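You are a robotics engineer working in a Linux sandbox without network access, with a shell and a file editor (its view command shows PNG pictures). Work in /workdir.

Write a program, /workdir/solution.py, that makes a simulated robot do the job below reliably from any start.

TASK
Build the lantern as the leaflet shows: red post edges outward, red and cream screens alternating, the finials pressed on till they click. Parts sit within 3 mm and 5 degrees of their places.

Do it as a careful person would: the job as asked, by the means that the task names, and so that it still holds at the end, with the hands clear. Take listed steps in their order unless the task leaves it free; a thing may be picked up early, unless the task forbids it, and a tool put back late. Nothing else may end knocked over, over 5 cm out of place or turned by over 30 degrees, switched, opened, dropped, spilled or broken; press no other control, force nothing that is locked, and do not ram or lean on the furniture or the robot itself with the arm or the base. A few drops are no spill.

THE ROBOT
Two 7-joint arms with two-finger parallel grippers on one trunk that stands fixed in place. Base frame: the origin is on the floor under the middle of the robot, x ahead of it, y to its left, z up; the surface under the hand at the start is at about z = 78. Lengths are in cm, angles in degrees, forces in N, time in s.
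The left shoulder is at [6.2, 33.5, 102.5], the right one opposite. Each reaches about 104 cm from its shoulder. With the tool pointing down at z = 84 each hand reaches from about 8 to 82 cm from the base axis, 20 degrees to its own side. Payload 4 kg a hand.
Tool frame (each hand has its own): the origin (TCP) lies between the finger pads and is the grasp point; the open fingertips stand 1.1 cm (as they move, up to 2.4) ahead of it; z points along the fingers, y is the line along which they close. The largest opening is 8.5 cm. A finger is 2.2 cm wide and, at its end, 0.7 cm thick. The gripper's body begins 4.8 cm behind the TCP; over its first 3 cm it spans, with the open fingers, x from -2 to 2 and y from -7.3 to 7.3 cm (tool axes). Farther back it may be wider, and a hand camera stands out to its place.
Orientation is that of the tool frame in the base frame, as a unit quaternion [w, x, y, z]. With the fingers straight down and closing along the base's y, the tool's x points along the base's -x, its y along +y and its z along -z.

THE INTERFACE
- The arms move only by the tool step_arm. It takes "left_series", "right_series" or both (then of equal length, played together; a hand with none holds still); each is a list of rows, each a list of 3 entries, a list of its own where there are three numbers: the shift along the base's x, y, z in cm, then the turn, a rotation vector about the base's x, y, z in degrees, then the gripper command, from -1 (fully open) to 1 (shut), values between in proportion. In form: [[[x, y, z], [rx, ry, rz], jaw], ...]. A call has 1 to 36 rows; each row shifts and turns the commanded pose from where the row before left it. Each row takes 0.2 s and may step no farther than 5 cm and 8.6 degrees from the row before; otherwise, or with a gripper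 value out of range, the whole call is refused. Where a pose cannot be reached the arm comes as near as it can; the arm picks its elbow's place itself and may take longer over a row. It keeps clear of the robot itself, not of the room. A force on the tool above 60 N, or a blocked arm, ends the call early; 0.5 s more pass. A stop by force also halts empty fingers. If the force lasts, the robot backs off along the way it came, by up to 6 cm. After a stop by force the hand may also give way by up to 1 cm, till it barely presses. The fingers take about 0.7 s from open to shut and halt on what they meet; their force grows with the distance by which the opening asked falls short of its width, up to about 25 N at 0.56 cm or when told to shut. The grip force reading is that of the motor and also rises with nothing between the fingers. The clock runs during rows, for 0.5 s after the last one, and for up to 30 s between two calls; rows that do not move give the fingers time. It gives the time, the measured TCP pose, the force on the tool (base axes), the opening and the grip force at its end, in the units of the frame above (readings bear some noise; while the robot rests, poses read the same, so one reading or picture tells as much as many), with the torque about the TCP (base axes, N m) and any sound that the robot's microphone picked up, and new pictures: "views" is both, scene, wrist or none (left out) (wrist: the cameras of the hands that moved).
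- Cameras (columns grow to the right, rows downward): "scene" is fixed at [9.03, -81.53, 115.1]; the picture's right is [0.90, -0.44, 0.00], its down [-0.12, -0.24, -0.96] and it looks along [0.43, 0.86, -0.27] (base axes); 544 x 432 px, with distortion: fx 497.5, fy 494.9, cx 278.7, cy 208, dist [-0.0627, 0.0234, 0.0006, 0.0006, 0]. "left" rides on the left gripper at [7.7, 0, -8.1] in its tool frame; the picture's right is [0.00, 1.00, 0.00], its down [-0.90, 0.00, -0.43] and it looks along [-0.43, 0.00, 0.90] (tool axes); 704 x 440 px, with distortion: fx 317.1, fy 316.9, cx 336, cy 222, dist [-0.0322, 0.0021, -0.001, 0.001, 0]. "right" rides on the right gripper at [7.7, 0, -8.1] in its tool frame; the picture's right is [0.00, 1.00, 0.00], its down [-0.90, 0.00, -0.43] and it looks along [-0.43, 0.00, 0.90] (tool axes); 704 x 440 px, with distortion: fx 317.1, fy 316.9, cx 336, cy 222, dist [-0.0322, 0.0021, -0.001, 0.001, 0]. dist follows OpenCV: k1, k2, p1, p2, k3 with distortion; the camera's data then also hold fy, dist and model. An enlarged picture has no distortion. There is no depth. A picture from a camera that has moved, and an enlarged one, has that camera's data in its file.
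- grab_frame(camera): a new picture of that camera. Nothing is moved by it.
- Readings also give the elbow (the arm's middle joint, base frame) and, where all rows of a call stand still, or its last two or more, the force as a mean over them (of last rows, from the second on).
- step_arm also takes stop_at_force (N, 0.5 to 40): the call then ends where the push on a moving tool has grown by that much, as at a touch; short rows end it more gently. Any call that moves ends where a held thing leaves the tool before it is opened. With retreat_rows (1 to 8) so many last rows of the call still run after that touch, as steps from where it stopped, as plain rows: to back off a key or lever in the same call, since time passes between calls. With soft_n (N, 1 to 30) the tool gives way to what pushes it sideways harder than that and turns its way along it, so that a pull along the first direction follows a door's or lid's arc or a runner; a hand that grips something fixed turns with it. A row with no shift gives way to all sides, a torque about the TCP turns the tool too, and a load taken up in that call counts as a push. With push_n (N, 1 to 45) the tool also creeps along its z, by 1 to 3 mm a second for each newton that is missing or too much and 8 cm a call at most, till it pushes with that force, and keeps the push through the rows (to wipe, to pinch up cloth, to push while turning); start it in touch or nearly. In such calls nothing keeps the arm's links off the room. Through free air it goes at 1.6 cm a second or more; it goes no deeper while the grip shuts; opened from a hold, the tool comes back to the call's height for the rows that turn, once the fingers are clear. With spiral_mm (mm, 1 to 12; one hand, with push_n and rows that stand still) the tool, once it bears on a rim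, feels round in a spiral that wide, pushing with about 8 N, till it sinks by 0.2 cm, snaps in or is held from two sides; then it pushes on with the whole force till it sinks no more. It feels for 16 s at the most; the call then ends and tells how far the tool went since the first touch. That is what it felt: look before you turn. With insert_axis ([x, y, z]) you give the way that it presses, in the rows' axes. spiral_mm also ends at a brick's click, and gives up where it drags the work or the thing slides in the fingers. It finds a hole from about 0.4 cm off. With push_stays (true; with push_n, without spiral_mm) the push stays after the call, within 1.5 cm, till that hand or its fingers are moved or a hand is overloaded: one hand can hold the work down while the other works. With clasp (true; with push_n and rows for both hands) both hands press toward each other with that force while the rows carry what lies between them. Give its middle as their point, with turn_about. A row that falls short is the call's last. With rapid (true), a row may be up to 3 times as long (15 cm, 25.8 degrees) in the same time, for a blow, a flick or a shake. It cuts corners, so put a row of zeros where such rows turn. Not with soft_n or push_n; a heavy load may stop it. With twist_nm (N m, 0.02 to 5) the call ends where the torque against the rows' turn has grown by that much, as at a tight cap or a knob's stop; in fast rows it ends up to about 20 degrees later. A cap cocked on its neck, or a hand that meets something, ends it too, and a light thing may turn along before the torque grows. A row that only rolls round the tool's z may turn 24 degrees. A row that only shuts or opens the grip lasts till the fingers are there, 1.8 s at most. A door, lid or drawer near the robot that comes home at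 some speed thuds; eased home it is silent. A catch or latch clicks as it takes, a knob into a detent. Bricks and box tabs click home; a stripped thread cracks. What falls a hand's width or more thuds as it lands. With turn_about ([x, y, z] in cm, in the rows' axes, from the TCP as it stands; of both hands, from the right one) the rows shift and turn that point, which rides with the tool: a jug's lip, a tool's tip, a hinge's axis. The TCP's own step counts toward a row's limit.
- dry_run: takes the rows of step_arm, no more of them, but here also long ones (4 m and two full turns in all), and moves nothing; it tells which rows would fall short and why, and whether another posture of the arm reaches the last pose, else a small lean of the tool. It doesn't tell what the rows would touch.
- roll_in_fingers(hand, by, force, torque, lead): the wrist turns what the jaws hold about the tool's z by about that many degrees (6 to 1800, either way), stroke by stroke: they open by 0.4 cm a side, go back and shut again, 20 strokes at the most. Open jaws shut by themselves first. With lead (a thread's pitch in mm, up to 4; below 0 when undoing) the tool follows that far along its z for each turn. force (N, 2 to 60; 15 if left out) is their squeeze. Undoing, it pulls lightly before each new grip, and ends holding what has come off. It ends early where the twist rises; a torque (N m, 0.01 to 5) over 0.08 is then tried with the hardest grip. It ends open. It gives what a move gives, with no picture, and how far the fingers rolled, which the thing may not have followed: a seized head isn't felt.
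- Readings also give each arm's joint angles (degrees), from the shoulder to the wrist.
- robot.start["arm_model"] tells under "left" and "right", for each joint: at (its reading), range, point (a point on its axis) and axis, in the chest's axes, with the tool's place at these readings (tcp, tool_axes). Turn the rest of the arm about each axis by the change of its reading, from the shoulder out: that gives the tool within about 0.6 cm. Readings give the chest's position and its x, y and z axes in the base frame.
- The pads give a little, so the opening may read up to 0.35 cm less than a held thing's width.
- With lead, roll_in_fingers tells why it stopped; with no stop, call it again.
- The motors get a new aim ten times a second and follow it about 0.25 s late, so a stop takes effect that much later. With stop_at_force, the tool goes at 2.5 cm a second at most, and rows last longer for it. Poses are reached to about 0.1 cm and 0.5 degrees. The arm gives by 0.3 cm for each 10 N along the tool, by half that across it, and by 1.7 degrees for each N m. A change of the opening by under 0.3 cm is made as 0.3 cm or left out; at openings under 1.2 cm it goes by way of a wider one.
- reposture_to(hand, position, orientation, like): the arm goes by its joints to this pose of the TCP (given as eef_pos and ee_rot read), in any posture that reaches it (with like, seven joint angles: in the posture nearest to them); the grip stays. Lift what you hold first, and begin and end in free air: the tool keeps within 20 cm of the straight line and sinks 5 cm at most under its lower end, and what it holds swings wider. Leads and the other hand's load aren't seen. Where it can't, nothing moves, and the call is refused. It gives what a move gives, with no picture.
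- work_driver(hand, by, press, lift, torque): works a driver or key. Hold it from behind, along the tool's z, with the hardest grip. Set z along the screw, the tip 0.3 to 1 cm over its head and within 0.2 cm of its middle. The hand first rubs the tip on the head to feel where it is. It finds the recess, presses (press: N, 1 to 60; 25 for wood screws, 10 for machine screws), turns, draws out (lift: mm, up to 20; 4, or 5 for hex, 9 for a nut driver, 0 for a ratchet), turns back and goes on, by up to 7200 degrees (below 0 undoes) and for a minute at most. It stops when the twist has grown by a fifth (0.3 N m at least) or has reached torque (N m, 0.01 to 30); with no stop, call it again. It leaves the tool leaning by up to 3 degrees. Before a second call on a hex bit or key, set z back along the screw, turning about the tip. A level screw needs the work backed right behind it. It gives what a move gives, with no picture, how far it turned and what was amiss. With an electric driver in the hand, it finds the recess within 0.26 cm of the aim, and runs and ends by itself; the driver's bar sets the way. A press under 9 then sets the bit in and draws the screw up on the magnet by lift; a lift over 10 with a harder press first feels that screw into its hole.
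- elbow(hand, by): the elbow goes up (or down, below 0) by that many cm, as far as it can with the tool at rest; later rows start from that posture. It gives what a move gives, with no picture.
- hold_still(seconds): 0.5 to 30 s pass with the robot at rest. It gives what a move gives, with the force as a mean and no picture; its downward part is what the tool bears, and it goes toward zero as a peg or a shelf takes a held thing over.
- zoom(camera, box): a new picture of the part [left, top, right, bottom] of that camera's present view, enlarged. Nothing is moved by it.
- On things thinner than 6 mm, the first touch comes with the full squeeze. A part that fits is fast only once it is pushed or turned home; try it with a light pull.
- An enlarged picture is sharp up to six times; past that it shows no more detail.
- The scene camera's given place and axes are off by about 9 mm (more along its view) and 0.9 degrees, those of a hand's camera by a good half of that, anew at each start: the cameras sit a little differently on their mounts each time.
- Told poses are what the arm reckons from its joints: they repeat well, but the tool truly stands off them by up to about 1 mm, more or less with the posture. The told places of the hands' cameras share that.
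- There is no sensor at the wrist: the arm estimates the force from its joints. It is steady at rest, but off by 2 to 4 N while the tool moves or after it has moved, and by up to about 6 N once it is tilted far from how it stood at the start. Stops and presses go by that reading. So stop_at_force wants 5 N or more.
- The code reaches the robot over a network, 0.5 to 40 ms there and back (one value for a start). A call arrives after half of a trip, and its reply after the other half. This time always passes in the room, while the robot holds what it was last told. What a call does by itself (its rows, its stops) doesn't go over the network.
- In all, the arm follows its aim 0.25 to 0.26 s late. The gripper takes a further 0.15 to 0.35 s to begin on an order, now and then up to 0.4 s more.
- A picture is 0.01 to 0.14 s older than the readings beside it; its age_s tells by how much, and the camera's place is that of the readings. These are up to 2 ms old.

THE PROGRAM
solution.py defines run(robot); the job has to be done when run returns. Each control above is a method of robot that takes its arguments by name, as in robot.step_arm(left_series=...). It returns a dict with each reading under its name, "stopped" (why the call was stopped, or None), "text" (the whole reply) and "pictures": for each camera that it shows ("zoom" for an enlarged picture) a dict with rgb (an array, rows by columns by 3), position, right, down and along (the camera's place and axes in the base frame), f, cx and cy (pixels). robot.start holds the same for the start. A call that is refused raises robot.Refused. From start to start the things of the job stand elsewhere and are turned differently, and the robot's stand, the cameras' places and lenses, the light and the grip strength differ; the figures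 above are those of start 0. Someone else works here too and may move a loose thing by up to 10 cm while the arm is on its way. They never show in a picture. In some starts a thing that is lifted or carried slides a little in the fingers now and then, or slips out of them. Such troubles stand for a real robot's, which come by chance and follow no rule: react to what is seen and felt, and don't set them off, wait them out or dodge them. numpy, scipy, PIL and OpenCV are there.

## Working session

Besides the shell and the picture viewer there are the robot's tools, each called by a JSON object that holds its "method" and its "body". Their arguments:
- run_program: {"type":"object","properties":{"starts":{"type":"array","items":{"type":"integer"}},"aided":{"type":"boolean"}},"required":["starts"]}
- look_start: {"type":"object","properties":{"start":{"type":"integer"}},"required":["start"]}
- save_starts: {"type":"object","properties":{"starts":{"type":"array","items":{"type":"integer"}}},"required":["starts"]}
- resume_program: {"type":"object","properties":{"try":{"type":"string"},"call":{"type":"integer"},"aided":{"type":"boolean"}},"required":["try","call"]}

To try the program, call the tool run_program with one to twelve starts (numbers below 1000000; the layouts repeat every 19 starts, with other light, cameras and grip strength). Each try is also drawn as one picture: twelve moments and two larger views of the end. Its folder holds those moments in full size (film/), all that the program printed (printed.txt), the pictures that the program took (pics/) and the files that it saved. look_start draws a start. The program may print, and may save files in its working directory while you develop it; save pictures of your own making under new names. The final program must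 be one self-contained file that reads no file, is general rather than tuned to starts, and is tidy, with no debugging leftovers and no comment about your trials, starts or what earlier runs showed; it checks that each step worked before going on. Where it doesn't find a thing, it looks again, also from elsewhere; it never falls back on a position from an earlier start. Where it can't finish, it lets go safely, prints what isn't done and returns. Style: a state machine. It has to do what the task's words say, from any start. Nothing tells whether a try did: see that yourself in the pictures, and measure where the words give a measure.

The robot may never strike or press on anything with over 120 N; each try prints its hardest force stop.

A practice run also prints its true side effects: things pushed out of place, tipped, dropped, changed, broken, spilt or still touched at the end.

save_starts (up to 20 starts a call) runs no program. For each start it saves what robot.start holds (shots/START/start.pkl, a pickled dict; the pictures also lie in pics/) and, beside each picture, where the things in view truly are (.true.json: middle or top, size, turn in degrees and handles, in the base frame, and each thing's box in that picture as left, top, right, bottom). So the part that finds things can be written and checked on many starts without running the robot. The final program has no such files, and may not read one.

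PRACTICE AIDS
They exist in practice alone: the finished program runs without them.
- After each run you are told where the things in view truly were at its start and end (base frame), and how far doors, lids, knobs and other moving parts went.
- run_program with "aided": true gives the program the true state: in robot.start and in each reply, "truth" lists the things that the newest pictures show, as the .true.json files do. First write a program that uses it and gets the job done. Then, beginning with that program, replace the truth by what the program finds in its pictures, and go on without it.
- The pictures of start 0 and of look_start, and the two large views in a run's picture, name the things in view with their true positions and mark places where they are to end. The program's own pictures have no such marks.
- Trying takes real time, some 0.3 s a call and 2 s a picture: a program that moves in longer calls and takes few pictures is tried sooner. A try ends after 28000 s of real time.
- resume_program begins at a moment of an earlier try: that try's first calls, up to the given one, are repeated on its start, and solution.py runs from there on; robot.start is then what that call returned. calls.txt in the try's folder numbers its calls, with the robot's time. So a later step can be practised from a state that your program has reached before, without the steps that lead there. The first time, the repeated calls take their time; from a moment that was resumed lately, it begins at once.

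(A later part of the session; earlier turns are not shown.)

```bash
cd /workdir && cat src/d_arm.py
```

```text
# ---------------------------------------------------------------------------------- arms

UPPER_ARM, FOREARM, WRIST = 42.1, 31.4, 30.95
NEAREST, FARTHEST = 26.0, 73.0      # the wrist from the shoulder
MARGIN = 2.0                        # room left round things on the way
ROW_SHIFT, ROW_TURN, ROWS = 4.5, 8.2, 36


class Setback(Exception):
    """Something did not go as planned."""


class Rig:
    """The robot and its newest readings."""

    def __init__(self, robot):
        self.robot, self.reading, self.clicks = robot, robot.start, 0

    def call(self, name, **arguments):
        try:
            reply = getattr(self.robot, name)(**arguments)
        except self.robot.Refused as refusal:
            raise Setback(f"{name} was refused: {refusal}") from refusal
        if "left_eef_pos" in reply:
            self.reading = reply
        heard = [line for line in reply["text"].splitlines() if "heard" in line]
        self.clicks += any("snap" in line or "click" in line for line in heard)
        return reply


def blend(start, goal, way_round=0):
    """The poses from start to goal, as a function of the share of the way.

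    The fingers' direction swings the short way; the roll about them may go the long way round.
    """
    def parts(pose):
        swung = swing(-UP, pose.axis)
        return rotvec_of(swung), azimuth(swung.T @ -pose.R[:, 0])

    (swing0, yaw0), (swing1, yaw1) = parts(start), parts(goal)
    roll = wrap(yaw1 - yaw0)
    roll -= way_round * math.copysign(360, roll)

    def at(share):
        axes = turn(swing0 + share * (swing1 - swing0)) @ tool_axes(yaw0 + share * roll)
        return Pose(start.p + share * (goal.p - start.p), axes)

    return at, math.hypot(roll, norm(swing1 - swing0))


def leg(start, goal, way_round=0, stride=2.0):
    """Poses from start (left out) to goal, near enough together to be checked."""
    at, angle = blend(start, goal, way_round)
    count = max(1, math.ceil(norm(goal.p - start.p) / stride), math.ceil(angle / 7.5))
    return [at((k + 1) / count) for k in range(count)]


def paced(start, poses):
    """The same way as rows the arm can take, easing in and out."""
    poses = [start] + poses
    lengths = [max(norm(b.p - a.p) / ROW_SHIFT, a.angle_to(b) / ROW_TURN, 1e-6) for a, b in zip(poses, poses[1:])]
    marks = np.r_[0, np.cumsum(lengths)]
    for count in itertools.count(1):
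        speeds = np.minimum(1, 0.4 * np.minimum(np.arange(count) + 1, count - np.arange(count)))
        if speeds.sum() >= marks[-1]:
            break
    rows = []
    for mark in np.cumsum(speeds) / speeds.sum() * marks[-1]:
        k = min(np.searchsorted(marks, mark), len(lengths)) - 1
        rows.append(blend(poses[k], poses[k + 1])[0]((mark - marks[k]) / lengths[k]))
    return rows


def rows_through(start, legs):
    """Rows along the legs, with a row of rest at each corner."""
    rows = []
    for poses in legs:
        last = rows[-1] if rows else start
        if len(poses) > 1 or norm(poses[0].p - last.p) > 0.03 or last.angle_to(poses[0]) > 0.2:
            rows += paced(last, poses) + poses[-1:]
    return rows or legs[-1]


class Arm:
    """One arm with its gripper and camera."""

    def __init__(self, rig, side):
        self.rig, self.side = rig, side
        self.sign = 1 if side == "left" else -1
        start = rig.reading
        chest = Pose(start["chest position"], np.transpose(start["chest axes"]))
        column, shoulder = start["arm_model"][side]["point"][:2]
        self.shoulder = chest @ [column[0], column[1], shoulder[2]]
        picture = start["pictures"][side]
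        self.lens = self.pose.inv() @ picture["position"]
        self.gaze = self.pose.R.T @ picture["along"]
        self.aim = self.pose        # the pose asked for
        self.mount = Pose()         # correction of the camera's told place
        self.wood = None            # the trays' colour in this camera
        self.gap = OPEN             # the opening asked for
        self.load = None            # the thing held, in the tool frame
        self.width = 0.0            # the opening on it
        self.dropped_at = None      # where a part slipped out
        self.latest = None          # the newest whole picture
        self.rest = Pose(self.shoulder + vec(33, 8 * self.sign, 8), tool_axes(-60 * self.sign + 180))

    def read(self, name):
        return self.rig.reading[f"{self.side}_{name}"]

    @property
    def pose(self):
        w, x, y, z = self.read("ee_rot")
        return Pose(self.read("eef_pos"), Rotation.from_quat([x, y, z, w]).as_matrix())

    @property
    def held(self):
        return self.load.at(self.pose @ self.load.pose)

    def balls(self, gap=None):
        if self.load:
            return np.vstack([hand_balls(self.width), self.load.balls])
        return hand_balls(max(self.gap, gap or 0))

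    # kinematics

    def joints(self, poses):
        """The joint angles with the elbow on top, and the wrist's distance from the shoulder."""
        def angle(a, b, about):
            return np.degrees(np.arctan2((np.cross(a, b) * about).sum(-1), (a * b).sum(-1)))

        axes = np.array([pose.R for pose in poses])
        fingers = axes[:, :, 2]
        to_wrist = np.array([pose.p for pose in poses]) - WRIST * fingers - self.shoulder
        line, span = unit(to_wrist), np.clip(norm(to_wrist), 12, 73.4)[:, None]
        hinge = unit(np.cross(UP, line))
        foot = (UPPER_ARM ** 2 - FOREARM ** 2 + span ** 2) / (2 * span)
        upper = unit(foot * line + np.sqrt(UPPER_ARM ** 2 - foot ** 2) * np.cross(line, hinge))
        fore = unit(span * line - UPPER_ARM * upper)
        bend = unit(np.cross(fore, fingers))
        angles = np.column_stack([-np.degrees(np.arctan2(line[:, 1], line[:, 0])), angle(UP, upper, hinge),
                                  0 * line[:, 0], angle(upper, fore, hinge), angle(hinge, bend, fore),
                                  angle(fore, fingers, bend), angle(bend, -axes[:, :, 1], fingers)])
        angles[:, ::2] *= self.sign
        return angles, norm(to_wrist)

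    def strain(self, poses, moving=False):
        """0 for easy poses, 1 at the edge of what the arm can do.  A way is followed from
        the present joint angles on, so that no wrist joint is wound past its end."""
        angles, span = self.joints(poses)
        rolls = angles[:, [4, 6]]
        if moving:
            rolls = np.unwrap(rolls, period=360, axis=0)
            rolls += 360 * np.round((np.array(self.read("joint angles"))[[4, 6]] - rolls[0]) / 360)
        shares = [(NEAREST + 5 - span) / 5, (span - FARTHEST + 7) / 7, (np.abs(rolls[:, 0]) - 115) / 40,
                  (45 - angles[:, 5]) / 25, (angles[:, 5] - 104) / 11, (np.abs(rolls[:, 1]) - 125) / 70]
        return np.maximum(np.max(shares, axis=0), 0)

    def within_reach(self, pose):
        """The pose, leaned outward if it is too far or shifted outward if it is too near."""
        to_wrist = pose.p - WRIST * pose.axis - self.shoulder
        if norm(to_wrist) > FARTHEST - 1:
            outward = pose.p - self.shoulder
            cosine = (outward @ outward + WRIST ** 2 - (FARTHEST - 1) ** 2) / (2 * norm(outward) * WRIST)
            lean = angle_between(pose.axis, outward) - math.degrees(math.acos(min(cosine, 1)))
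            return pose.turned(turn(unit(np.cross(pose.axis, outward)) * lean), pose.p)
        level = norm(to_wrist[:2])
        least = math.sqrt(max((NEAREST + 2) ** 2 - to_wrist[2] ** 2, 15 ** 2))
        return pose.shifted(np.r_[to_wrist[:2], 0] / level * max(least - level, 0))

    # motion

    def rows(self, start, poses):
        jaw = float(np.clip(1 - 2 * self.gap / OPEN, -1, 1))
        return [[(b.p - a.p).tolist(), rotvec_of(b.R @ a.R.T).tolist(), jaw] for a, b in zip([start] + poses, poses)]

    def follow(self, poses, **options):
        """Goes through the poses, a row each; tells whether something stopped it."""
        for first in range(0, len(poses), ROWS):
            batch = poses[first:first + ROWS]
            reply = self.rig.call("step_arm", **{f"{self.side}_series": self.rows(self.aim, batch)}, **options)
            pressing = norm(batch[-1].p - self.pose.p) > 0.25 and norm(self.read("wrist_force")) > 3
            self.aim = blend(self.pose, batch[-1])[0](0 if reply["stopped"] else 1 if pressing else 0.6)
            self.check_load()
            if reply["stopped"]:
                return True
        return False

    def check_load(self):
        if self.load and self.read("opening") < 0.5 * self.width:
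            self.dropped_at, self.load = self.pose.p, None
            raise Setback("the part slipped out of the fingers")

    def arrive(self, rows):
        goal = rows[-1]
        if self.follow(rows):
            raise Setback(f"the {self.side} hand was stopped on its way")
        if norm(self.pose.p - goal.p) > 0.8 or self.pose.angle_to(goal) > 4:
            raise Setback(f"the {self.side} hand fell short")

    def move(self, *goals):
        """Short straight moves through room known to be free."""
        self.arrive(rows_through(self.pose, [leg(a, b) for a, b in zip([self.pose, *goals], goals)]))

    def feel(self, goal, force, careful=(0.0, 1.0)):
        """Goes straight toward the goal till it meets that force, slowly over its first and
        last stretch; gives the distance left."""
        start = self.pose
        at, length = blend(start, goal)[0], max(norm(goal.p - start.p), 1e-3)
        marks = [0.0]
        while marks[-1] < length:
            fast = min(1.0, length - careful[1] - marks[-1]) if marks[-1] >= careful[0] else 0
            marks.append(marks[-1] + max(0.2, fast))
        self.follow([at(min(mark / length, 1)) for mark in marks[1:]], stop_at_force=force)
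        return float((goal.p - self.pose.p) @ (goal.p - start.p)) / length

    def set_gap(self, gap):
        """Moves the fingers alone; gives the opening they come to."""
        if norm(self.aim.p - self.pose.p) > 0.25:
            self.follow([self.pose])
        self.gap = min(gap, OPEN)
        self.follow([self.aim])
        return self.read("opening")

    def let_go(self, gap):
        self.load = None
        self.set_gap(gap)

    def spiral(self):
        """Feels round for the hole under a held part that bears on its rim."""
        self.follow([self.aim], push_n=12, spiral_mm=3, insert_axis=[0, 0, -1])

    def ways(self, goal, balls, obstacles):
        """Ways to the goal that keep clear of the obstacles, lowest first, as lists of legs."""
        start = self.pose
        room = np.minimum(clearance(balls, [start, goal], obstacles), MARGIN) - 0.2
        ease = max(1.0, *(self.strain([start, goal]) + 0.05))
        for rise, way_round in itertools.product((None, 0, 3, 6, 9, 13, 17, 22, 28), (0, 1)):
            if rise is None:
                legs = [leg(start, goal, way_round)]
                from_ends = np.array([[norm(pose.p - end.p) for end in (start, goal)] for pose in legs[0]])
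                needs = [np.minimum((room + 0.3 * from_ends).min(1), MARGIN - 0.2)]
            else:
                height = max(start.p[2], goal.p[2]) + rise
                corners = [start, start.raised(height - start.p[2]), goal.raised(height - goal.p[2]), goal]
                legs = [leg(a, b, way) for a, b, way in zip(corners, corners[1:], (0, way_round, 0))]
                needs = [min(room[0], 0.6), MARGIN - 0.2, min(room[1], 0.6)]
            legs = [[self.within_reach(pose) for pose in poses] for poses in legs]
            legs[-1][-1] = goal
            strain = self.strain([start] + sum(legs, []), moving=True)
            if strain[1:].max() <= max(ease, strain[0] + 0.05) and all(
                    np.all(clearance(balls, poses, obstacles) >= need) for poses, need in zip(legs, needs)):
                yield legs

    def travel(self, goal, obstacles, gap=None):
        """Goes to the goal round the obstacles, bringing empty fingers to that opening."""
        if norm(goal.p - self.pose.p) < 0.15 and goal.angle_to(self.pose) < 0.6 and gap in (None, self.gap):
            return
        for attempt in range(2):
            for legs in itertools.islice(self.ways(goal, self.balls(gap), obstacles), 3):
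                rows = rows_through(self.pose, legs)
                if self.can_follow(rows):
                    self.gap = self.gap if gap is None else gap
                    self.arrive(rows)
                    return
            if attempt == 0:
                self.unwind(obstacles)
        raise Setback(f"the {self.side} arm finds no way there")

    def can_follow(self, poses):
        stride = math.ceil(len(poses) / ROWS)
        rows = self.rows(self.pose, poses[::-stride][::-1])
        return "fall short" not in self.rig.call("dry_run", **{f"{self.side}_series": rows})["text"]

    def is_wound(self):
        """Whether the elbow has wandered far from the top."""
        actual = np.array(self.read("joint angles"))
        plain = self.joints([self.pose])[0][0]
        return abs(actual[2]) > 110 or np.abs(wrap(actual - plain)[4:]).max() > 22

    def unwind(self, obstacles):
        """Rises into free air and takes the posture with the elbow on top."""
        for rise in range(0, 40, 4):
            high = self.within_reach(self.pose.raised(rise))
            if clearance(self.balls(), [high], obstacles, 12)[0] >= 10:
                break
        if rise:
            self.move(high)
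        upright = self.within_reach(Pose(high.p, swing(high.axis, -UP) @ high.R))
        goal = min((upright.turned(turn([0, 0, yaw]), upright.p) for yaw in (0, 30, -30, 60, -60)),
                   key=lambda pose: round(self.strain([pose])[0], 1))
        x, y, z, w = Rotation.from_matrix(goal.R).as_quat()
        self.rig.call("reposture_to", hand=self.side, position=goal.p.tolist(), orientation=[w, x, y, z],
                      like=self.joints([goal])[0][0].tolist())
        self.aim = self.pose
        self.check_load()

    # camera

    def view_of(self, picture):
        return View(picture, self.pose, self.read("opening"), self.lens, self.mount)

    def look(self):
        self.latest = self.view_of(self.rig.call("grab_frame", camera=self.side)["pictures"][self.side])
        return self.latest

    def zoom(self, point, size):
        """An enlarged picture, size cm high, round the point."""
        moved = self.latest is None or norm(self.latest.tool.p - self.pose.p) > 0.1
        whole = self.look() if moved or self.latest.tool.angle_to(self.pose) > 0.3 else self.latest
        high = np.clip(size * whole.scale(point), whole.size[1] / 6, whole.size[1])
        half = whole.size * high / whole.size[1] / 2
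        centre = np.clip(whole.project(point), half, whole.size - half)
        box = [int(value) for value in np.r_[centre - half, centre + half]]
        return self.view_of(self.rig.call("zoom", camera=self.side, box=box)["pictures"]["zoom"])

    def see_load(self, views, aside, others):
        """Measures how the part sits in the fingers.  It may have slid between the pads, which
        only the views from aside show well; the hand's own then settle the last millimetre."""
        pads = self.pose @ Pose([0, 0, fingertip(self.width) - 1])
        others = [*others, Thing(fingers_shape(self.width), self.pose)]
        held, score = fit(self.held, views + aside, (0.08, 0.04, 0.1, 0.3, 0.7, 0.7), others, pads)
        slid, better = fit(self.held, views + aside, (0.5, 0.05, 0.8, 0.5, 6, 1), others, pads)
        held, score = fit(slid if better > score + 0.08 else self.held, views, (0.08, 0.04, 0.03, 0.3, 0.5, 0.7), others, pads)
        if score > 0.35:
            self.load = held.at(self.pose.inv() @ held.pose)

    def sees(self, pose, points, others):
        """The share of the points that the camera would show from that pose of the tool."""
        eye, blocks = pose @ self.lens, [Thing(fingers_shape(self.width if self.load else self.gap), pose), *others]
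        if self.load:
            blocks.append(self.load.at(pose @ self.load.pose))
        seen = unit(points - eye) @ (pose.R @ self.gaze) > math.cos(math.radians(32))
        for thing in blocks:
            seen &= ~thing.hides(points, eye, 0.1 if thing not in others else -0.05)
        return seen.mean()

    def facing(self, point, distance, yaw, tilt):
        """The tool's pose with the camera that far from the point and looking at it."""
        axes = tool_axes(yaw, tilt)
        return Pose(point - axes @ (distance * self.gaze + self.lens), axes)
```

```bash
cd /workdir && cat src/e_parts.py src/f_bench.py
```

```text
# ------------------------------------------------------------ how each kind of part is handled

class Grasp:
    """A way to take a part: the tool's pose in the part's frame, and the openings."""

    def __init__(self, tip, fingers, closing, width, spare, cost=0.0):
        self.tool = Pose(tip - fingertip(width) * fingers,
                         np.column_stack([np.cross(closing, fingers), closing, fingers]))
        self.width, self.gap, self.cost = width, min(width + spare, OPEN), cost
        self.direct = True          # fit for setting the part in, not just for moving it


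X, Y, Z = np.eye(3)


def both_ways(tip, fingers, closing, *rest, direct=True):
    """A grasp, and the same with the camera on the other side.  To set a part in, the camera
    must not be on the side of its foot."""
    grasps = [Grasp(tip, fingers, sign * closing, *rest) for sign in (1, -1)]
    for grasp in grasps:
        grasp.direct = direct and grasp.tool.R[2, 0] > -0.3
    return grasps


def tipped(fingers, toward, angle):
    return math.cos(math.radians(angle)) * fingers + math.sin(math.radians(angle)) * toward


def pad_dip(angle):
    """How far a pad's corner lies under the middle of its tip when the fingers are tipped."""
    return 1.1 * abs(math.sin(math.radians(angle)))


class Kind:
    """A kind of part.  Heights are those of the part over its seat."""

    name, shape, hand = "", None, "left"
    entry = hover = 0.0     # where it begins to go in; where it waits and is looked at
    release = -0.4          # how far down the hand heads with it
    lift = 3.0              # what frees it from where it lay
    gate = 4.0              # how far back from a grasp the fingers are clear of it
    height = 0.0
    symmetry = 360          # the least turn about z that changes nothing
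    close_up = 6.0          # the size of a close look at it
    least_agreement = 0.5

    def fit_loose(self, part, views, others, scale=1.0):
        """A loose part's pose, from a guess that is good to some millimetres."""
        raise NotImplementedError

    def grasps(self, part):
        raise NotImplementedError

    def focus(self, part):
        """What to enlarge before taking it, and how large."""
        return part.middle, self.close_up

    def nearest_turn(self, seated, held):
        """Of the like poses in a seat, the one nearest to how the part is held."""
        return min((seated.spun(yaw) for yaw in range(0, 360, self.symmetry)), key=held.angle_to)


class RoundKind(Kind):
    """A part that is round about its axis and may stand or lie."""

    symmetry = 15
    radius = waist = 0.0    # waist: the middle of its thick part along the axis
    rock = 0.0              # how far its top may be propped up as it lies

    def resting(self, centre, direction=None):
        """Standing, or lying with its top toward that heading, its waist at the centre."""
        pose = Pose(centre) if direction is None else Pose.lying(centre, direction)
        return Thing(self.shape, pose @ Pose([0, 0, -self.waist]))

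    def nearest_turn(self, seated, held):
        return Pose(seated.p, swing(held.axis, UP) @ held.R)

    def fitter(self, part, views, others, scale=1.0):
        side = 0.28 * self.radius * scale
        lying = (0.04 * self.rock, side, side, 8 * scale, self.rock, 0)
        slack = lying if part.lying else (side, side, 0.05, 1, 1, 0)
        return Fit(part, views, slack, others, part.pose @ Pose([0, 0, self.waist]))

    def fit_loose(self, part, views, others, scale=1.0):
        return best_fit([self.fitter(part, views, others, scale)])

    def from_above(self, height, width, spare):
        """Grasps on a standing part, the fingers' lowest corner at that height."""
        grasps = []
        for yaw, tilt in itertools.product(range(0, 360, 30), (0, 25, -25)):
            fingers = tipped(-Z, heading(yaw), tilt)
            tip = (height + pad_dip(tilt)) * Z + heading(yaw) * (0.45 * self.radius * np.sign(tilt))
            grasps.append(Grasp(tip, fingers, heading(yaw + 90), width, spare, abs(tilt) / 25))
        return grasps


class Candle(RoundKind):
    name, shape = "candle", CANDLE
    entry, hover, gate, height, close_up = WELL_DEPTH, 3.0, 6.0, CANDLE_HEIGHT, 13.0
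    least_match = 1.55
    radius, waist, rock = CANDLE_RADIUS, CANDLE_BODY / 2, 7.0

    def grasps(self, part):
        if not part.lying:
            return self.from_above(2.6, 3.95, 1.8)
        grasps = []
        for tilt in (30, 40, 20, 10, 0, -15, -30):
            tip = vec(-1.5 + pad_dip(tilt), 0, 3.2 if tilt >= 20 else 2.8)
            grasps += both_ways(tip, tipped(-X, -Z, tilt), Y, 3.95, 1.5, abs(tilt - 35) / 25, direct=tilt >= 20)
        return grasps

    def likeness(self, light, red, yellow):
        return ramp(yellow, -0.09, -0.2) * ramp(light, -0.55, -0.25) * ramp(red, 0.25, 0.1)


class Finial(RoundKind):
    name, shape = "finial", FINIAL
    entry, hover, release, gate, height = PIN - RING_THICK, 2.6, 0.45, 2.8, FINIAL_HEIGHT
    radius, waist, rock = FINIAL_RADIUS, 1.0, 1.0
    least_agreement, least_match = 0.42, 1.2

    def grasps(self, part):
        if not part.lying:
            return self.from_above(0.3, 1.78, 1.0)
        grasps = []
        for tilt in (30, 40, 20, 0, -20, -35):
            low = -FINIAL_RADIUS + 0.15 + pad_dip(tilt)
            for along in ((0.8, 1.1) if tilt >= 20 else (0.75, 0.2, 1.4)):
                grasps += both_ways(vec(low, 0, along), tipped(-X, -Z, tilt), Y, 1.78, 0.9,
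                                    abs(tilt - 30) / 25 + abs(along - 0.8), direct=tilt >= 20)
        for tilt, aside in itertools.product((0, 20, -20, 35, -35), (0, 0.5, -0.5)):
            tip = vec(-FINIAL_RADIUS + 0.15 + pad_dip(tilt), aside + tilt / 100, FINIAL_HEIGHT / 2)
            grasps += both_ways(tip, tipped(-X, Y, tilt), Z, 2.45, 0.9, 2 + abs(tilt) / 40 + abs(aside), direct=False)
        return grasps

    def likeness(self, light, red, yellow):
        return ramp(yellow, 0.1, 0.3) * ramp(red, 0.45, 0.3) * ramp(light, -1.9, -1.4)


class Post(Kind):
    name, shape = "post", POST
    entry, hover, lift, gate, height = TENON, 2.6, 2.6, 6.0, POST_BODY + PIN

    def fit_loose(self, part, views, others, scale=1.0):
        """Fits it both ways round, as its tenon allows; the red edge decides."""
        fits = []
        for yaw in (0, 180):
            guess = part.at(part.pose.spun(yaw))
            found, score = fit(guess, views, (0.15 * scale, 0.15 * scale, 0.03, 0.3, 0.3, 2), others)
            fits.append((score + 0.5 * self.red_edge(found, views, others), score, found))
        _, score, found = max(fits, key=lambda each: each[0])
        return found, score

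    @staticmethod
    def red_edge(part, views, others):
        """The share of the red edge's place that looks red."""
        line = part.pose @ np.linspace([0.7, 0, 1], [0.7, 0, POST_BODY - 0.5], 30)
        shares = []
        for view in views:
            colours = view.colours(line + 0.12 * unit(view.eye - line), [*others, part])
            shares += list(colours[:, 0] > 2 * colours[:, 1] + 15)
        return np.mean(shares) if len(shares) > 8 else 0.3

    def focus(self, part):
        return part.pose @ [0, 0, POST_BODY - 0.5], 7.0

    def grasps(self, part):
        return both_ways(vec(-0.13, 0, 8.4), -Z, X, 1.73, 1.6)


class Screen(Kind):
    name, shape, hand = "screen", SCREEN, "right"
    entry, hover, height, symmetry, close_up = POST_BODY, POST_BODY + PIN + 0.9, SCREEN_HEIGHT, 180, 12.0

    def fit_loose(self, part, views, others, scale=1.0):
        return fit(part, views, (0.08 * scale, 0.25 * scale, 0.03, 0.15, 1.0 * scale, 0.7), others)

    def focus(self, part):
        return part.pose @ [0, 0, SCREEN_HEIGHT], 10.0

    def grasps(self, part):
        return both_ways(vec(0, 0, SCREEN_HEIGHT - 3.4), -Z, X, 0.39, 2.0)

    @staticmethod
    def colour(part, views, others):
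        """"red" or "cream", or None where too little of its panel shows."""
        grid = itertools.product((-0.25, 0.25), np.linspace(-2.5, 2.5, 9), np.linspace(3, 10.6, 12))
        points = part.pose @ list(grid)
        facing = [view for view in views if abs(unit(view.eye - part.middle) @ part.pose.R[:, 0]) > 0.15]
        colours = np.vstack([np.zeros((0, 3))] + [view.colours(points, [*others, part]) for view in facing])
        if len(colours) < 20:
            return None
        red = np.mean(colours[:, 0] > 1.7 * colours[:, 1])
        return "red" if red > 0.55 else "cream" if red < 0.4 else None


class Ring(Kind):
    name, shape, hand = "ring", RING, "right"
    entry, hover, gate, height, symmetry, close_up = PIN, 3.2, 2.5, RING_THICK, 60, None

    def fit_loose(self, part, views, others, scale=1.0):
        return fit(part, views, (0.25 * scale, 0.25 * scale, 0.05, 0.2, 0.2, 1.5 * scale), others)

    def grasps(self, part):
        grasps = []
        for yaw, (depth, cost) in itertools.product(range(30, 360, 60), ((-0.6, 0), (0.15, 2))):
            grasps += both_ways(6.8 * heading(yaw) + depth * Z, -Z, heading(yaw), 3.33, 2.0, cost)
        return grasps


CANDLES, POSTS, SCREENS, RINGS, FINIALS = Candle(), Post(), Screen(), Ring(), Finial()
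KIND_OF = {kind.shape: kind for kind in (CANDLES, POSTS, SCREENS, RINGS, FINIALS)}


class Seat:
    """Where a part belongs, in the base's frame."""

    def __init__(self, kind, radius, yaw, height, colour=None):
        self.kind, self.colour = kind, colour
        self.pose = Pose.flat(radius * heading(yaw) + height * UP, yaw)
        self.filled = self.pressed = False
        self.failures = 0

    @property
    def name(self):
        return f"{self.colour} {self.kind.name}" if self.colour else self.kind.name


def leaflet():
    """The leaflet's steps, each a list of seats."""
    return [[Seat(CANDLES, 0, 0, -WELL_DEPTH)],
            [Seat(POSTS, SOCKET_RADIUS, yaw, 0) for yaw in range(0, 360, 60)],
            [Seat(SCREENS, BAY_RADIUS, yaw, 0, "red") for yaw in range(30, 360, 120)],
            [Seat(SCREENS, BAY_RADIUS, yaw, 0, "cream") for yaw in range(90, 360, 120)],
            [Seat(RINGS, 0, 0, POST_BODY)],
            [Seat(FINIALS, SOCKET_RADIUS, yaw, POST_BODY + RING_THICK) for yaw in range(0, 360, 60)]]


# ------------------------------------------------------------------ what stands on the table

SOCKETS = [placed(rectangle(-0.55, 0.55, -0.45, 0.45), 60 * k, (SOCKET_RADIUS, 0))[::-1] for k in range(6)]
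BASE_LOOPS = [polygon(9.7), polygon(2.12, 12)[::-1], *SOCKETS]
RING_LOOPS = [polygon(9.8), polygon(5.73, 6, 30)[::-1], *SOCKETS]
BARE_WOOD = {"left": ((-18, -7), (-12, -7), (-15, 1), (-15, 7)), "right": ((-6, -8.5), (-6, 8.5), (8, -8.5), (8, 8.5))}
WORK_AREA = (10, -62), (92, 58)


def ramp(value, zero, one):
    return np.clip((value - zero) / (one - zero), 0, 1)


def tint(rgb, wood):
    """How much lighter, redder and yellower than the trays' wood."""
    ratio = np.log((rgb + 6) / (wood + 6))
    return ratio[..., 1], ratio[..., 0] - ratio[..., 1], ratio[..., 1] - ratio[..., 2]


def patch(centre, radius, height):
    return np.array([[centre[0] + x, centre[1] + y, height]
                     for x, y in itertools.product(np.linspace(-radius, radius, 7), repeat=2)])


def find_flat(shape, loops, height, rise, yaws, views, others=()):
    """A thing whose outline lies at that height, rise over its origin; None if not seen."""
    matches = [Plan(view, height, *WORK_AREA, 0.33, others).match(loops, yaws) for view in views]
    fits = [Fit(Thing(shape, pose.raised(-rise)), views, (0.5, 0.5, 0.3, 0.4, 0.4, 2), others)
            for pose, score in matches if score > 0.25]
    thing, score = best_fit(fits) if fits else (None, 0)
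    return thing.at(Pose.flat([*thing.pose.p[:2], height - rise], thing.pose.yaw)) if score > 0.6 else None


class Bench:
    """The trays, the lantern so far and the loose parts, as last seen."""

    def __init__(self):
        self.trays = {}
        self.base = None
        self.loose = []
        self.steps = leaflet()
        self.fences = []

    @property
    def seats(self):
        return [seat for step in self.steps for seat in step]

    def seated(self, seat):
        return Thing(seat.kind.shape, self.base.pose @ seat.pose, seat.colour)

    def lantern(self):
        return [self.base] + [self.seated(seat) for seat in self.seats if seat.filled] if self.base else []

    def finished(self, place):
        """The trays and the whole lantern, its base at that pose."""
        parts = [Thing(seat.kind.shape, place @ seat.pose) for seat in self.seats if seat.kind is not CANDLES]
        return [*self.trays.values(), Thing(BASE, place), *parts]

    def top(self):
        """How high the lantern stands over its base."""
        return max([0] + [seat.pose.p[2] + seat.kind.height for seat in self.seats if seat.filled])

    def things(self):
        return [*self.trays.values(), *self.lantern(), *self.loose]

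    def parts(self, kind, colour=None):
        return [part for part in self.loose if part.shape is kind.shape and part.colour == colour]

    def lacks(self, kind):
        """How many parts of that kind are still needed and not known."""
        needed = sum(seat.kind is kind and not seat.filled for seat in self.seats)
        return needed - sum(part.shape is kind.shape for part in self.loose)

    def floor_at(self, point):
        """The height of the table, tray or base under the point."""
        heights = [TABLE_Z]
        for thing in [*self.trays.values(), *self.lantern()[:1]]:
            local = thing.pose.inv() @ point
            heights += [thing.pose.p[2] + prism.high for prism in thing.shape.prisms
                        if np.ptp(prism.plan, axis=0).min() > 3 and prism.distance(np.r_[local[:2], prism.low + 0.1]) < 0]
        return max(heights)

    def fence_in(self):
        """Keeps the hands high beside the trays and behind the base, where other things stand."""
        left, right = self.trays["left"].pose, self.trays["right"].pose
        self.fences = [Thing(Shape().solid(rectangle(-25, 40, 21, 60), 0, 11), left),
                       Thing(Shape().solid(rectangle(-20, 40, -60, -13), 0, 8), right)]
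        behind = max(self.base.pose.p[0] + 13, (left @ [7.5, -11, 0])[0])
        sides = (right @ [24, 15, 0])[1], (left @ [6.5, -5, 0])[1]
        stand = Shape()
        for distance, height in ((0, 6), (4, 13), (9, 26)):
            stand.solid(rectangle(behind + distance, behind + 35, *sides), 0, height)
        self.fences.append(Thing(stand, Pose([0, 0, TABLE_Z])))

    def rack(self, kind):
        """The parts of that kind, where their tray would hold them."""
        if kind is POSTS:
            tray, places = "left", [Pose.flat([x, y, RACK_TOP], -90) for x, y in RACK_PLACES]
        else:
            tray, places = "right", [Pose([x, y, BOARD]) for x, y in SLOT_PLACES]
        return [Thing(kind.shape, self.trays[tray].pose @ place) for place in places]

    def is_new(self, part):
        return all(other.shape is not part.shape or norm(other.middle - part.middle) > 1.5
                   for other in self.things())

    def calibrate(self, arm, kind, views):
        """Measures the arm's camera on its tray or the ring, then notes what the tray holds."""
        racked = self.parts(kind)
        if len(views) < 3:
            raise Setback(f"the {arm.side} camera can't be brought round its tray")
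        ring = kind is SCREENS and find_flat(RING, RING_LOOPS, TABLE_Z + RING_REST + RING_THICK, RING_THICK,
                                             range(0, 60, 3), views, racked)
        for _ in range(2):
            target, arm.mount = measure_mount(ring or self.trays[arm.side], views, racked, arm.mount)
            if ring:
                ring = target
                self.loose = [ring] + racked
            self.spot_tray(arm.side, views)
        tray = self.trays[arm.side]
        bare = tray.pose @ np.vstack([patch(place, 2, BOARD) for place in BARE_WOOD[arm.side]])
        arm.wood = np.median(np.vstack([view.colours(bare, self.loose) for view in views]), axis=0)
        self.loose = [part for part in self.loose if part not in racked]
        self.spot_racked(kind, views)

    def spot_tray(self, side, views):
        shape, board = (POST_TRAY, POST_BOARD) if side == "left" else (SCREEN_TRAY, SCREEN_BOARD)
        tray = find_flat(shape, [board], TABLE_Z + BOARD, BOARD, range(-40, 41, 2), views, self.loose)
        if tray:
            self.trays[side] = tray
        return tray is not None

    def spot(self, kind, arm):
        """Notes the loose parts of that kind in the arm's newest picture."""
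        if isinstance(kind, RoundKind):
            self.spot_round(kind, arm)
        elif kind is RINGS:
            self.spot_ring(arm.latest)
        else:
            self.spot_tray(kind.hand, [arm.latest])
            self.spot_racked(kind, [arm.latest])

    def spot_racked(self, kind, views):
        """Notes the posts or screens that stand in their tray."""
        places = [part for part in self.rack(kind) if self.is_new(part)]
        for place in places:
            others = self.things() + [other for other in places if other is not place]
            others = [other for other in others if norm(other.pose.p - place.pose.p) > 1]
            part, score = kind.fit_loose(place, views, others)
            if kind is SCREENS:
                part.colour = kind.colour(part, views, others)
            if score > kind.least_agreement and (part.colour or kind is POSTS):
                self.loose.append(part)

    def spot_ring(self, view):
        others = [thing for thing in self.things() if thing.shape is not SCREEN_TRAY]
        finds = []
        for rest in (RING_REST, BOARD, 0):
            ring = find_flat(RING, RING_LOOPS, TABLE_Z + rest + RING_THICK, RING_THICK, range(0, 60, 3), [view], others)
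            if ring:
                finds.append(RINGS.fit_loose(ring, [view], others))
        if finds:
            self.loose.append(max(finds, key=lambda each: each[1])[0])

    def likeness(self, kind, view, wood, middle, span, fineness):
        """A plan round the middle, and how much each cell of it looks like that kind of part."""
        low, high = np.maximum(middle[:2] - span, WORK_AREA[0]), np.minimum(middle[:2] + span, WORK_AREA[1])
        others = [thing for thing in self.things() if thing.shape not in (POST_TRAY, SCREEN_TRAY)]
        plan = Plan(view, TABLE_Z + BOARD / 2 + kind.radius, low, high, kind.radius / fineness, others)
        if self.base:
            plan.valid &= ~plan.behind(self.base.at(self.base.pose.raised(-0.01)))
        likeness = np.float32(kind.likeness(*tint(plan.rgb, wood)) * plan.valid)
        disc = cv2.getStructuringElement(cv2.MORPH_ELLIPSE, (int(0.7 * fineness) | 1,) * 2)
        return plan, cv2.morphologyEx(likeness, cv2.MORPH_CLOSE, disc)

    def spot_round(self, kind, arm):
        """Notes the candle or the finials in the arm's newest picture: blobs of the right
        colour and size, each then tried in an enlarged picture, standing and lying."""
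        view = arm.latest
        plan, likeness = self.likeness(kind, view, arm.wood, view.eye, 30, 6)
        blobs = cv2.GaussianBlur(likeness, (0, 0), 3.5) - cv2.GaussianBlur(likeness, (0, 0), 11)
        peaks = np.argwhere((blobs == ndimage.maximum_filter(blobs, 9)) & (blobs > 0.2))
        for peak in sorted(peaks, key=lambda at: -blobs[tuple(at)])[:len(self.parts(kind)) + self.lacks(kind) + 3]:
            point = plan.point(*peak)
            known = any(thing.hides(point[None], view.eye, 0.1)[0] for thing in self.parts(kind) + self.fences)
            if self.lacks(kind) > 0 and not known:
                part = self.identify(kind, arm.zoom(point, kind.close_up), arm.wood, point)
                if part and self.is_new(part):
                    self.loose.append(part)

    def identify(self, kind, view, wood, point):
        """The round part that shows on the sight line through the point, or None."""
        plan, likeness = self.likeness(kind, view, wood, point, 4 * kind.radius, 12)
        others, guesses, finds = self.things(), [], []
        floors = (TABLE_Z, TABLE_Z + BOARD, TABLE_Z + RACK_TOP, TABLE_Z + BASE_HEIGHT)
        for floor, direction in itertools.product(floors, (None, *range(0, 360, 15))):
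            centre = at_height(view.eye, point, floor + (kind.waist if direction is None else kind.radius))
            if any(abs(self.floor_at(centre + kind.radius * heading(yaw)) - floor) < 0.06 for yaw in range(0, 360, 60)):
                part, overlap = plan.overlap(kind.resting(centre, direction), likeness, 10)
                centre = part.pose @ [0, 0, kind.waist]
                free = all(other.distance(centre) > 0.6 * kind.radius for other in others if other.shape is POST)
                if free and abs(self.floor_at(centre) - floor) < 0.06:
                    guesses.append((overlap, part))
        while guesses and len(finds) < 4:
            guess = max(guesses, key=lambda each: (not each[1].lying, each[0]))[1]
            guesses = [each for each in guesses if angle_between(each[1].pose.axis, guess.pose.axis) > 40]
            finds.append(self.match_round(kind, guess, view, plan, likeness))
        match, part = max(finds, key=lambda each: each[0], default=(0, None))
        return part if match > kind.least_match else None

    def match_round(self, kind, guess, view, plan, likeness):
        """Fits a round part; gives how well its edges, its colour and its flame bear it out."""
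        others = self.things()
        part, score = kind.fit_loose(guess, [view], others, 0.8)
        flame = agreement(Thing(FLAME, part.pose), [view], [*others, part]) if kind is CANDLES else 0
        return score + plan.overlap(part, likeness, 1)[1] + flame / 2, part

    def confirm(self, part, views, wood):
        """Sees whether a loose part is still there; gives it as it now shows, or forgets it."""
        kind = KIND_OF[part.shape]
        self.loose.remove(part)
        if isinstance(kind, RoundKind):
            plan, likeness = self.likeness(kind, views[-1], wood, part.middle, 4 * kind.radius, 12)
            match, part = self.match_round(kind, part, views[-1], plan, likeness)
            there = match > kind.least_match - 0.1
        else:
            part, score = kind.fit_loose(part, views, self.things())
            there = score > kind.least_agreement
        if there:
            self.loose.append(part)
        return part if there else None

    def refit_base(self, views, others=(), scale=1.0):
        """Fits the lantern as it stands; tells whether it was about where it was thought to be."""
        shape, shown = Shape().add(BASE, Pose()), (POSTS, RINGS, FINIALS)
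        for seat in self.seats:
            if seat.filled and seat.kind in shown:
                shape.add(seat.kind.shape, seat.pose)
        others = [*others, *self.loose, *(self.seated(seat) for seat in self.seats
                                          if seat.filled and seat.kind not in shown)]
        slack = (0.15 * scale, 0.15 * scale, 0.04, 0.05, 0.05, 0.8 * scale)
        found, score = fit(Thing(shape, self.base.pose), views, slack, others)
        if score > 0.5:
            self.base = Thing(BASE, Pose.flat([*found.pose.p[:2], TABLE_Z + BASE_HEIGHT], found.pose.yaw))
        return score > 0.5

    def spot_base(self, view, others=()):
        """Finds the base afresh; of its six like turns, the one nearest to the last."""
        others = [*others, *(part for part in self.loose if part.shape in (POST, SCREEN, RING))]
        if any(seat.filled and seat.kind is RINGS for seat in self.seats):
            top = TABLE_Z + BASE_HEIGHT + POST_BODY + RING_THICK
            found = find_flat(RING, RING_LOOPS, top, RING_THICK, range(0, 60, 3), [view], others)
        else:
            found = find_flat(BASE, BASE_LOOPS, TABLE_Z + BASE_HEIGHT, 0, range(0, 60, 3), [view], others)
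        if found:
            last = self.base.pose.yaw if self.base else 0
            yaw = last + wrap(found.pose.yaw - last, 60)
            self.base = Thing(BASE, Pose.flat([*found.pose.p[:2], TABLE_Z + BASE_HEIGHT], yaw))
        return found is not None

    def pinned(self, seat, views, others):
        """A finial's seat, centred on the pin as it shows."""
        pose = self.seated(seat).pose
        pin, score = fit(Thing(POST_PIN, pose.raised(-POST_BODY - RING_THICK)), views[-1:],
                         (0.07, 0.07, 0.02, 0, 0, 0), [*others, self.seated(self.steps[4][0])])
        return Pose([*pin.pose.p[:2], pose.p[2]], pose.R) if score > 0.5 else pose

    def is_seated(self, seat, views):
        """Whether the part shows in its seat; one that is hidden is taken on trust."""
        part = self.seated(seat)
        others = [thing for thing in self.things() if thing.shape is not part.shape
                  or norm(thing.pose.p - part.pose.p) > 0.1]
        if not traces_of(part, views, others, 0):
            return seat.filled
        found, score = fit(part, views, (0.1, 0.1, 0.15, 0.5, 0.5, 1), others, Pose(part.middle, part.pose.R))
        return score > 0.4 and norm(found.middle - part.middle) < 0.35
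```

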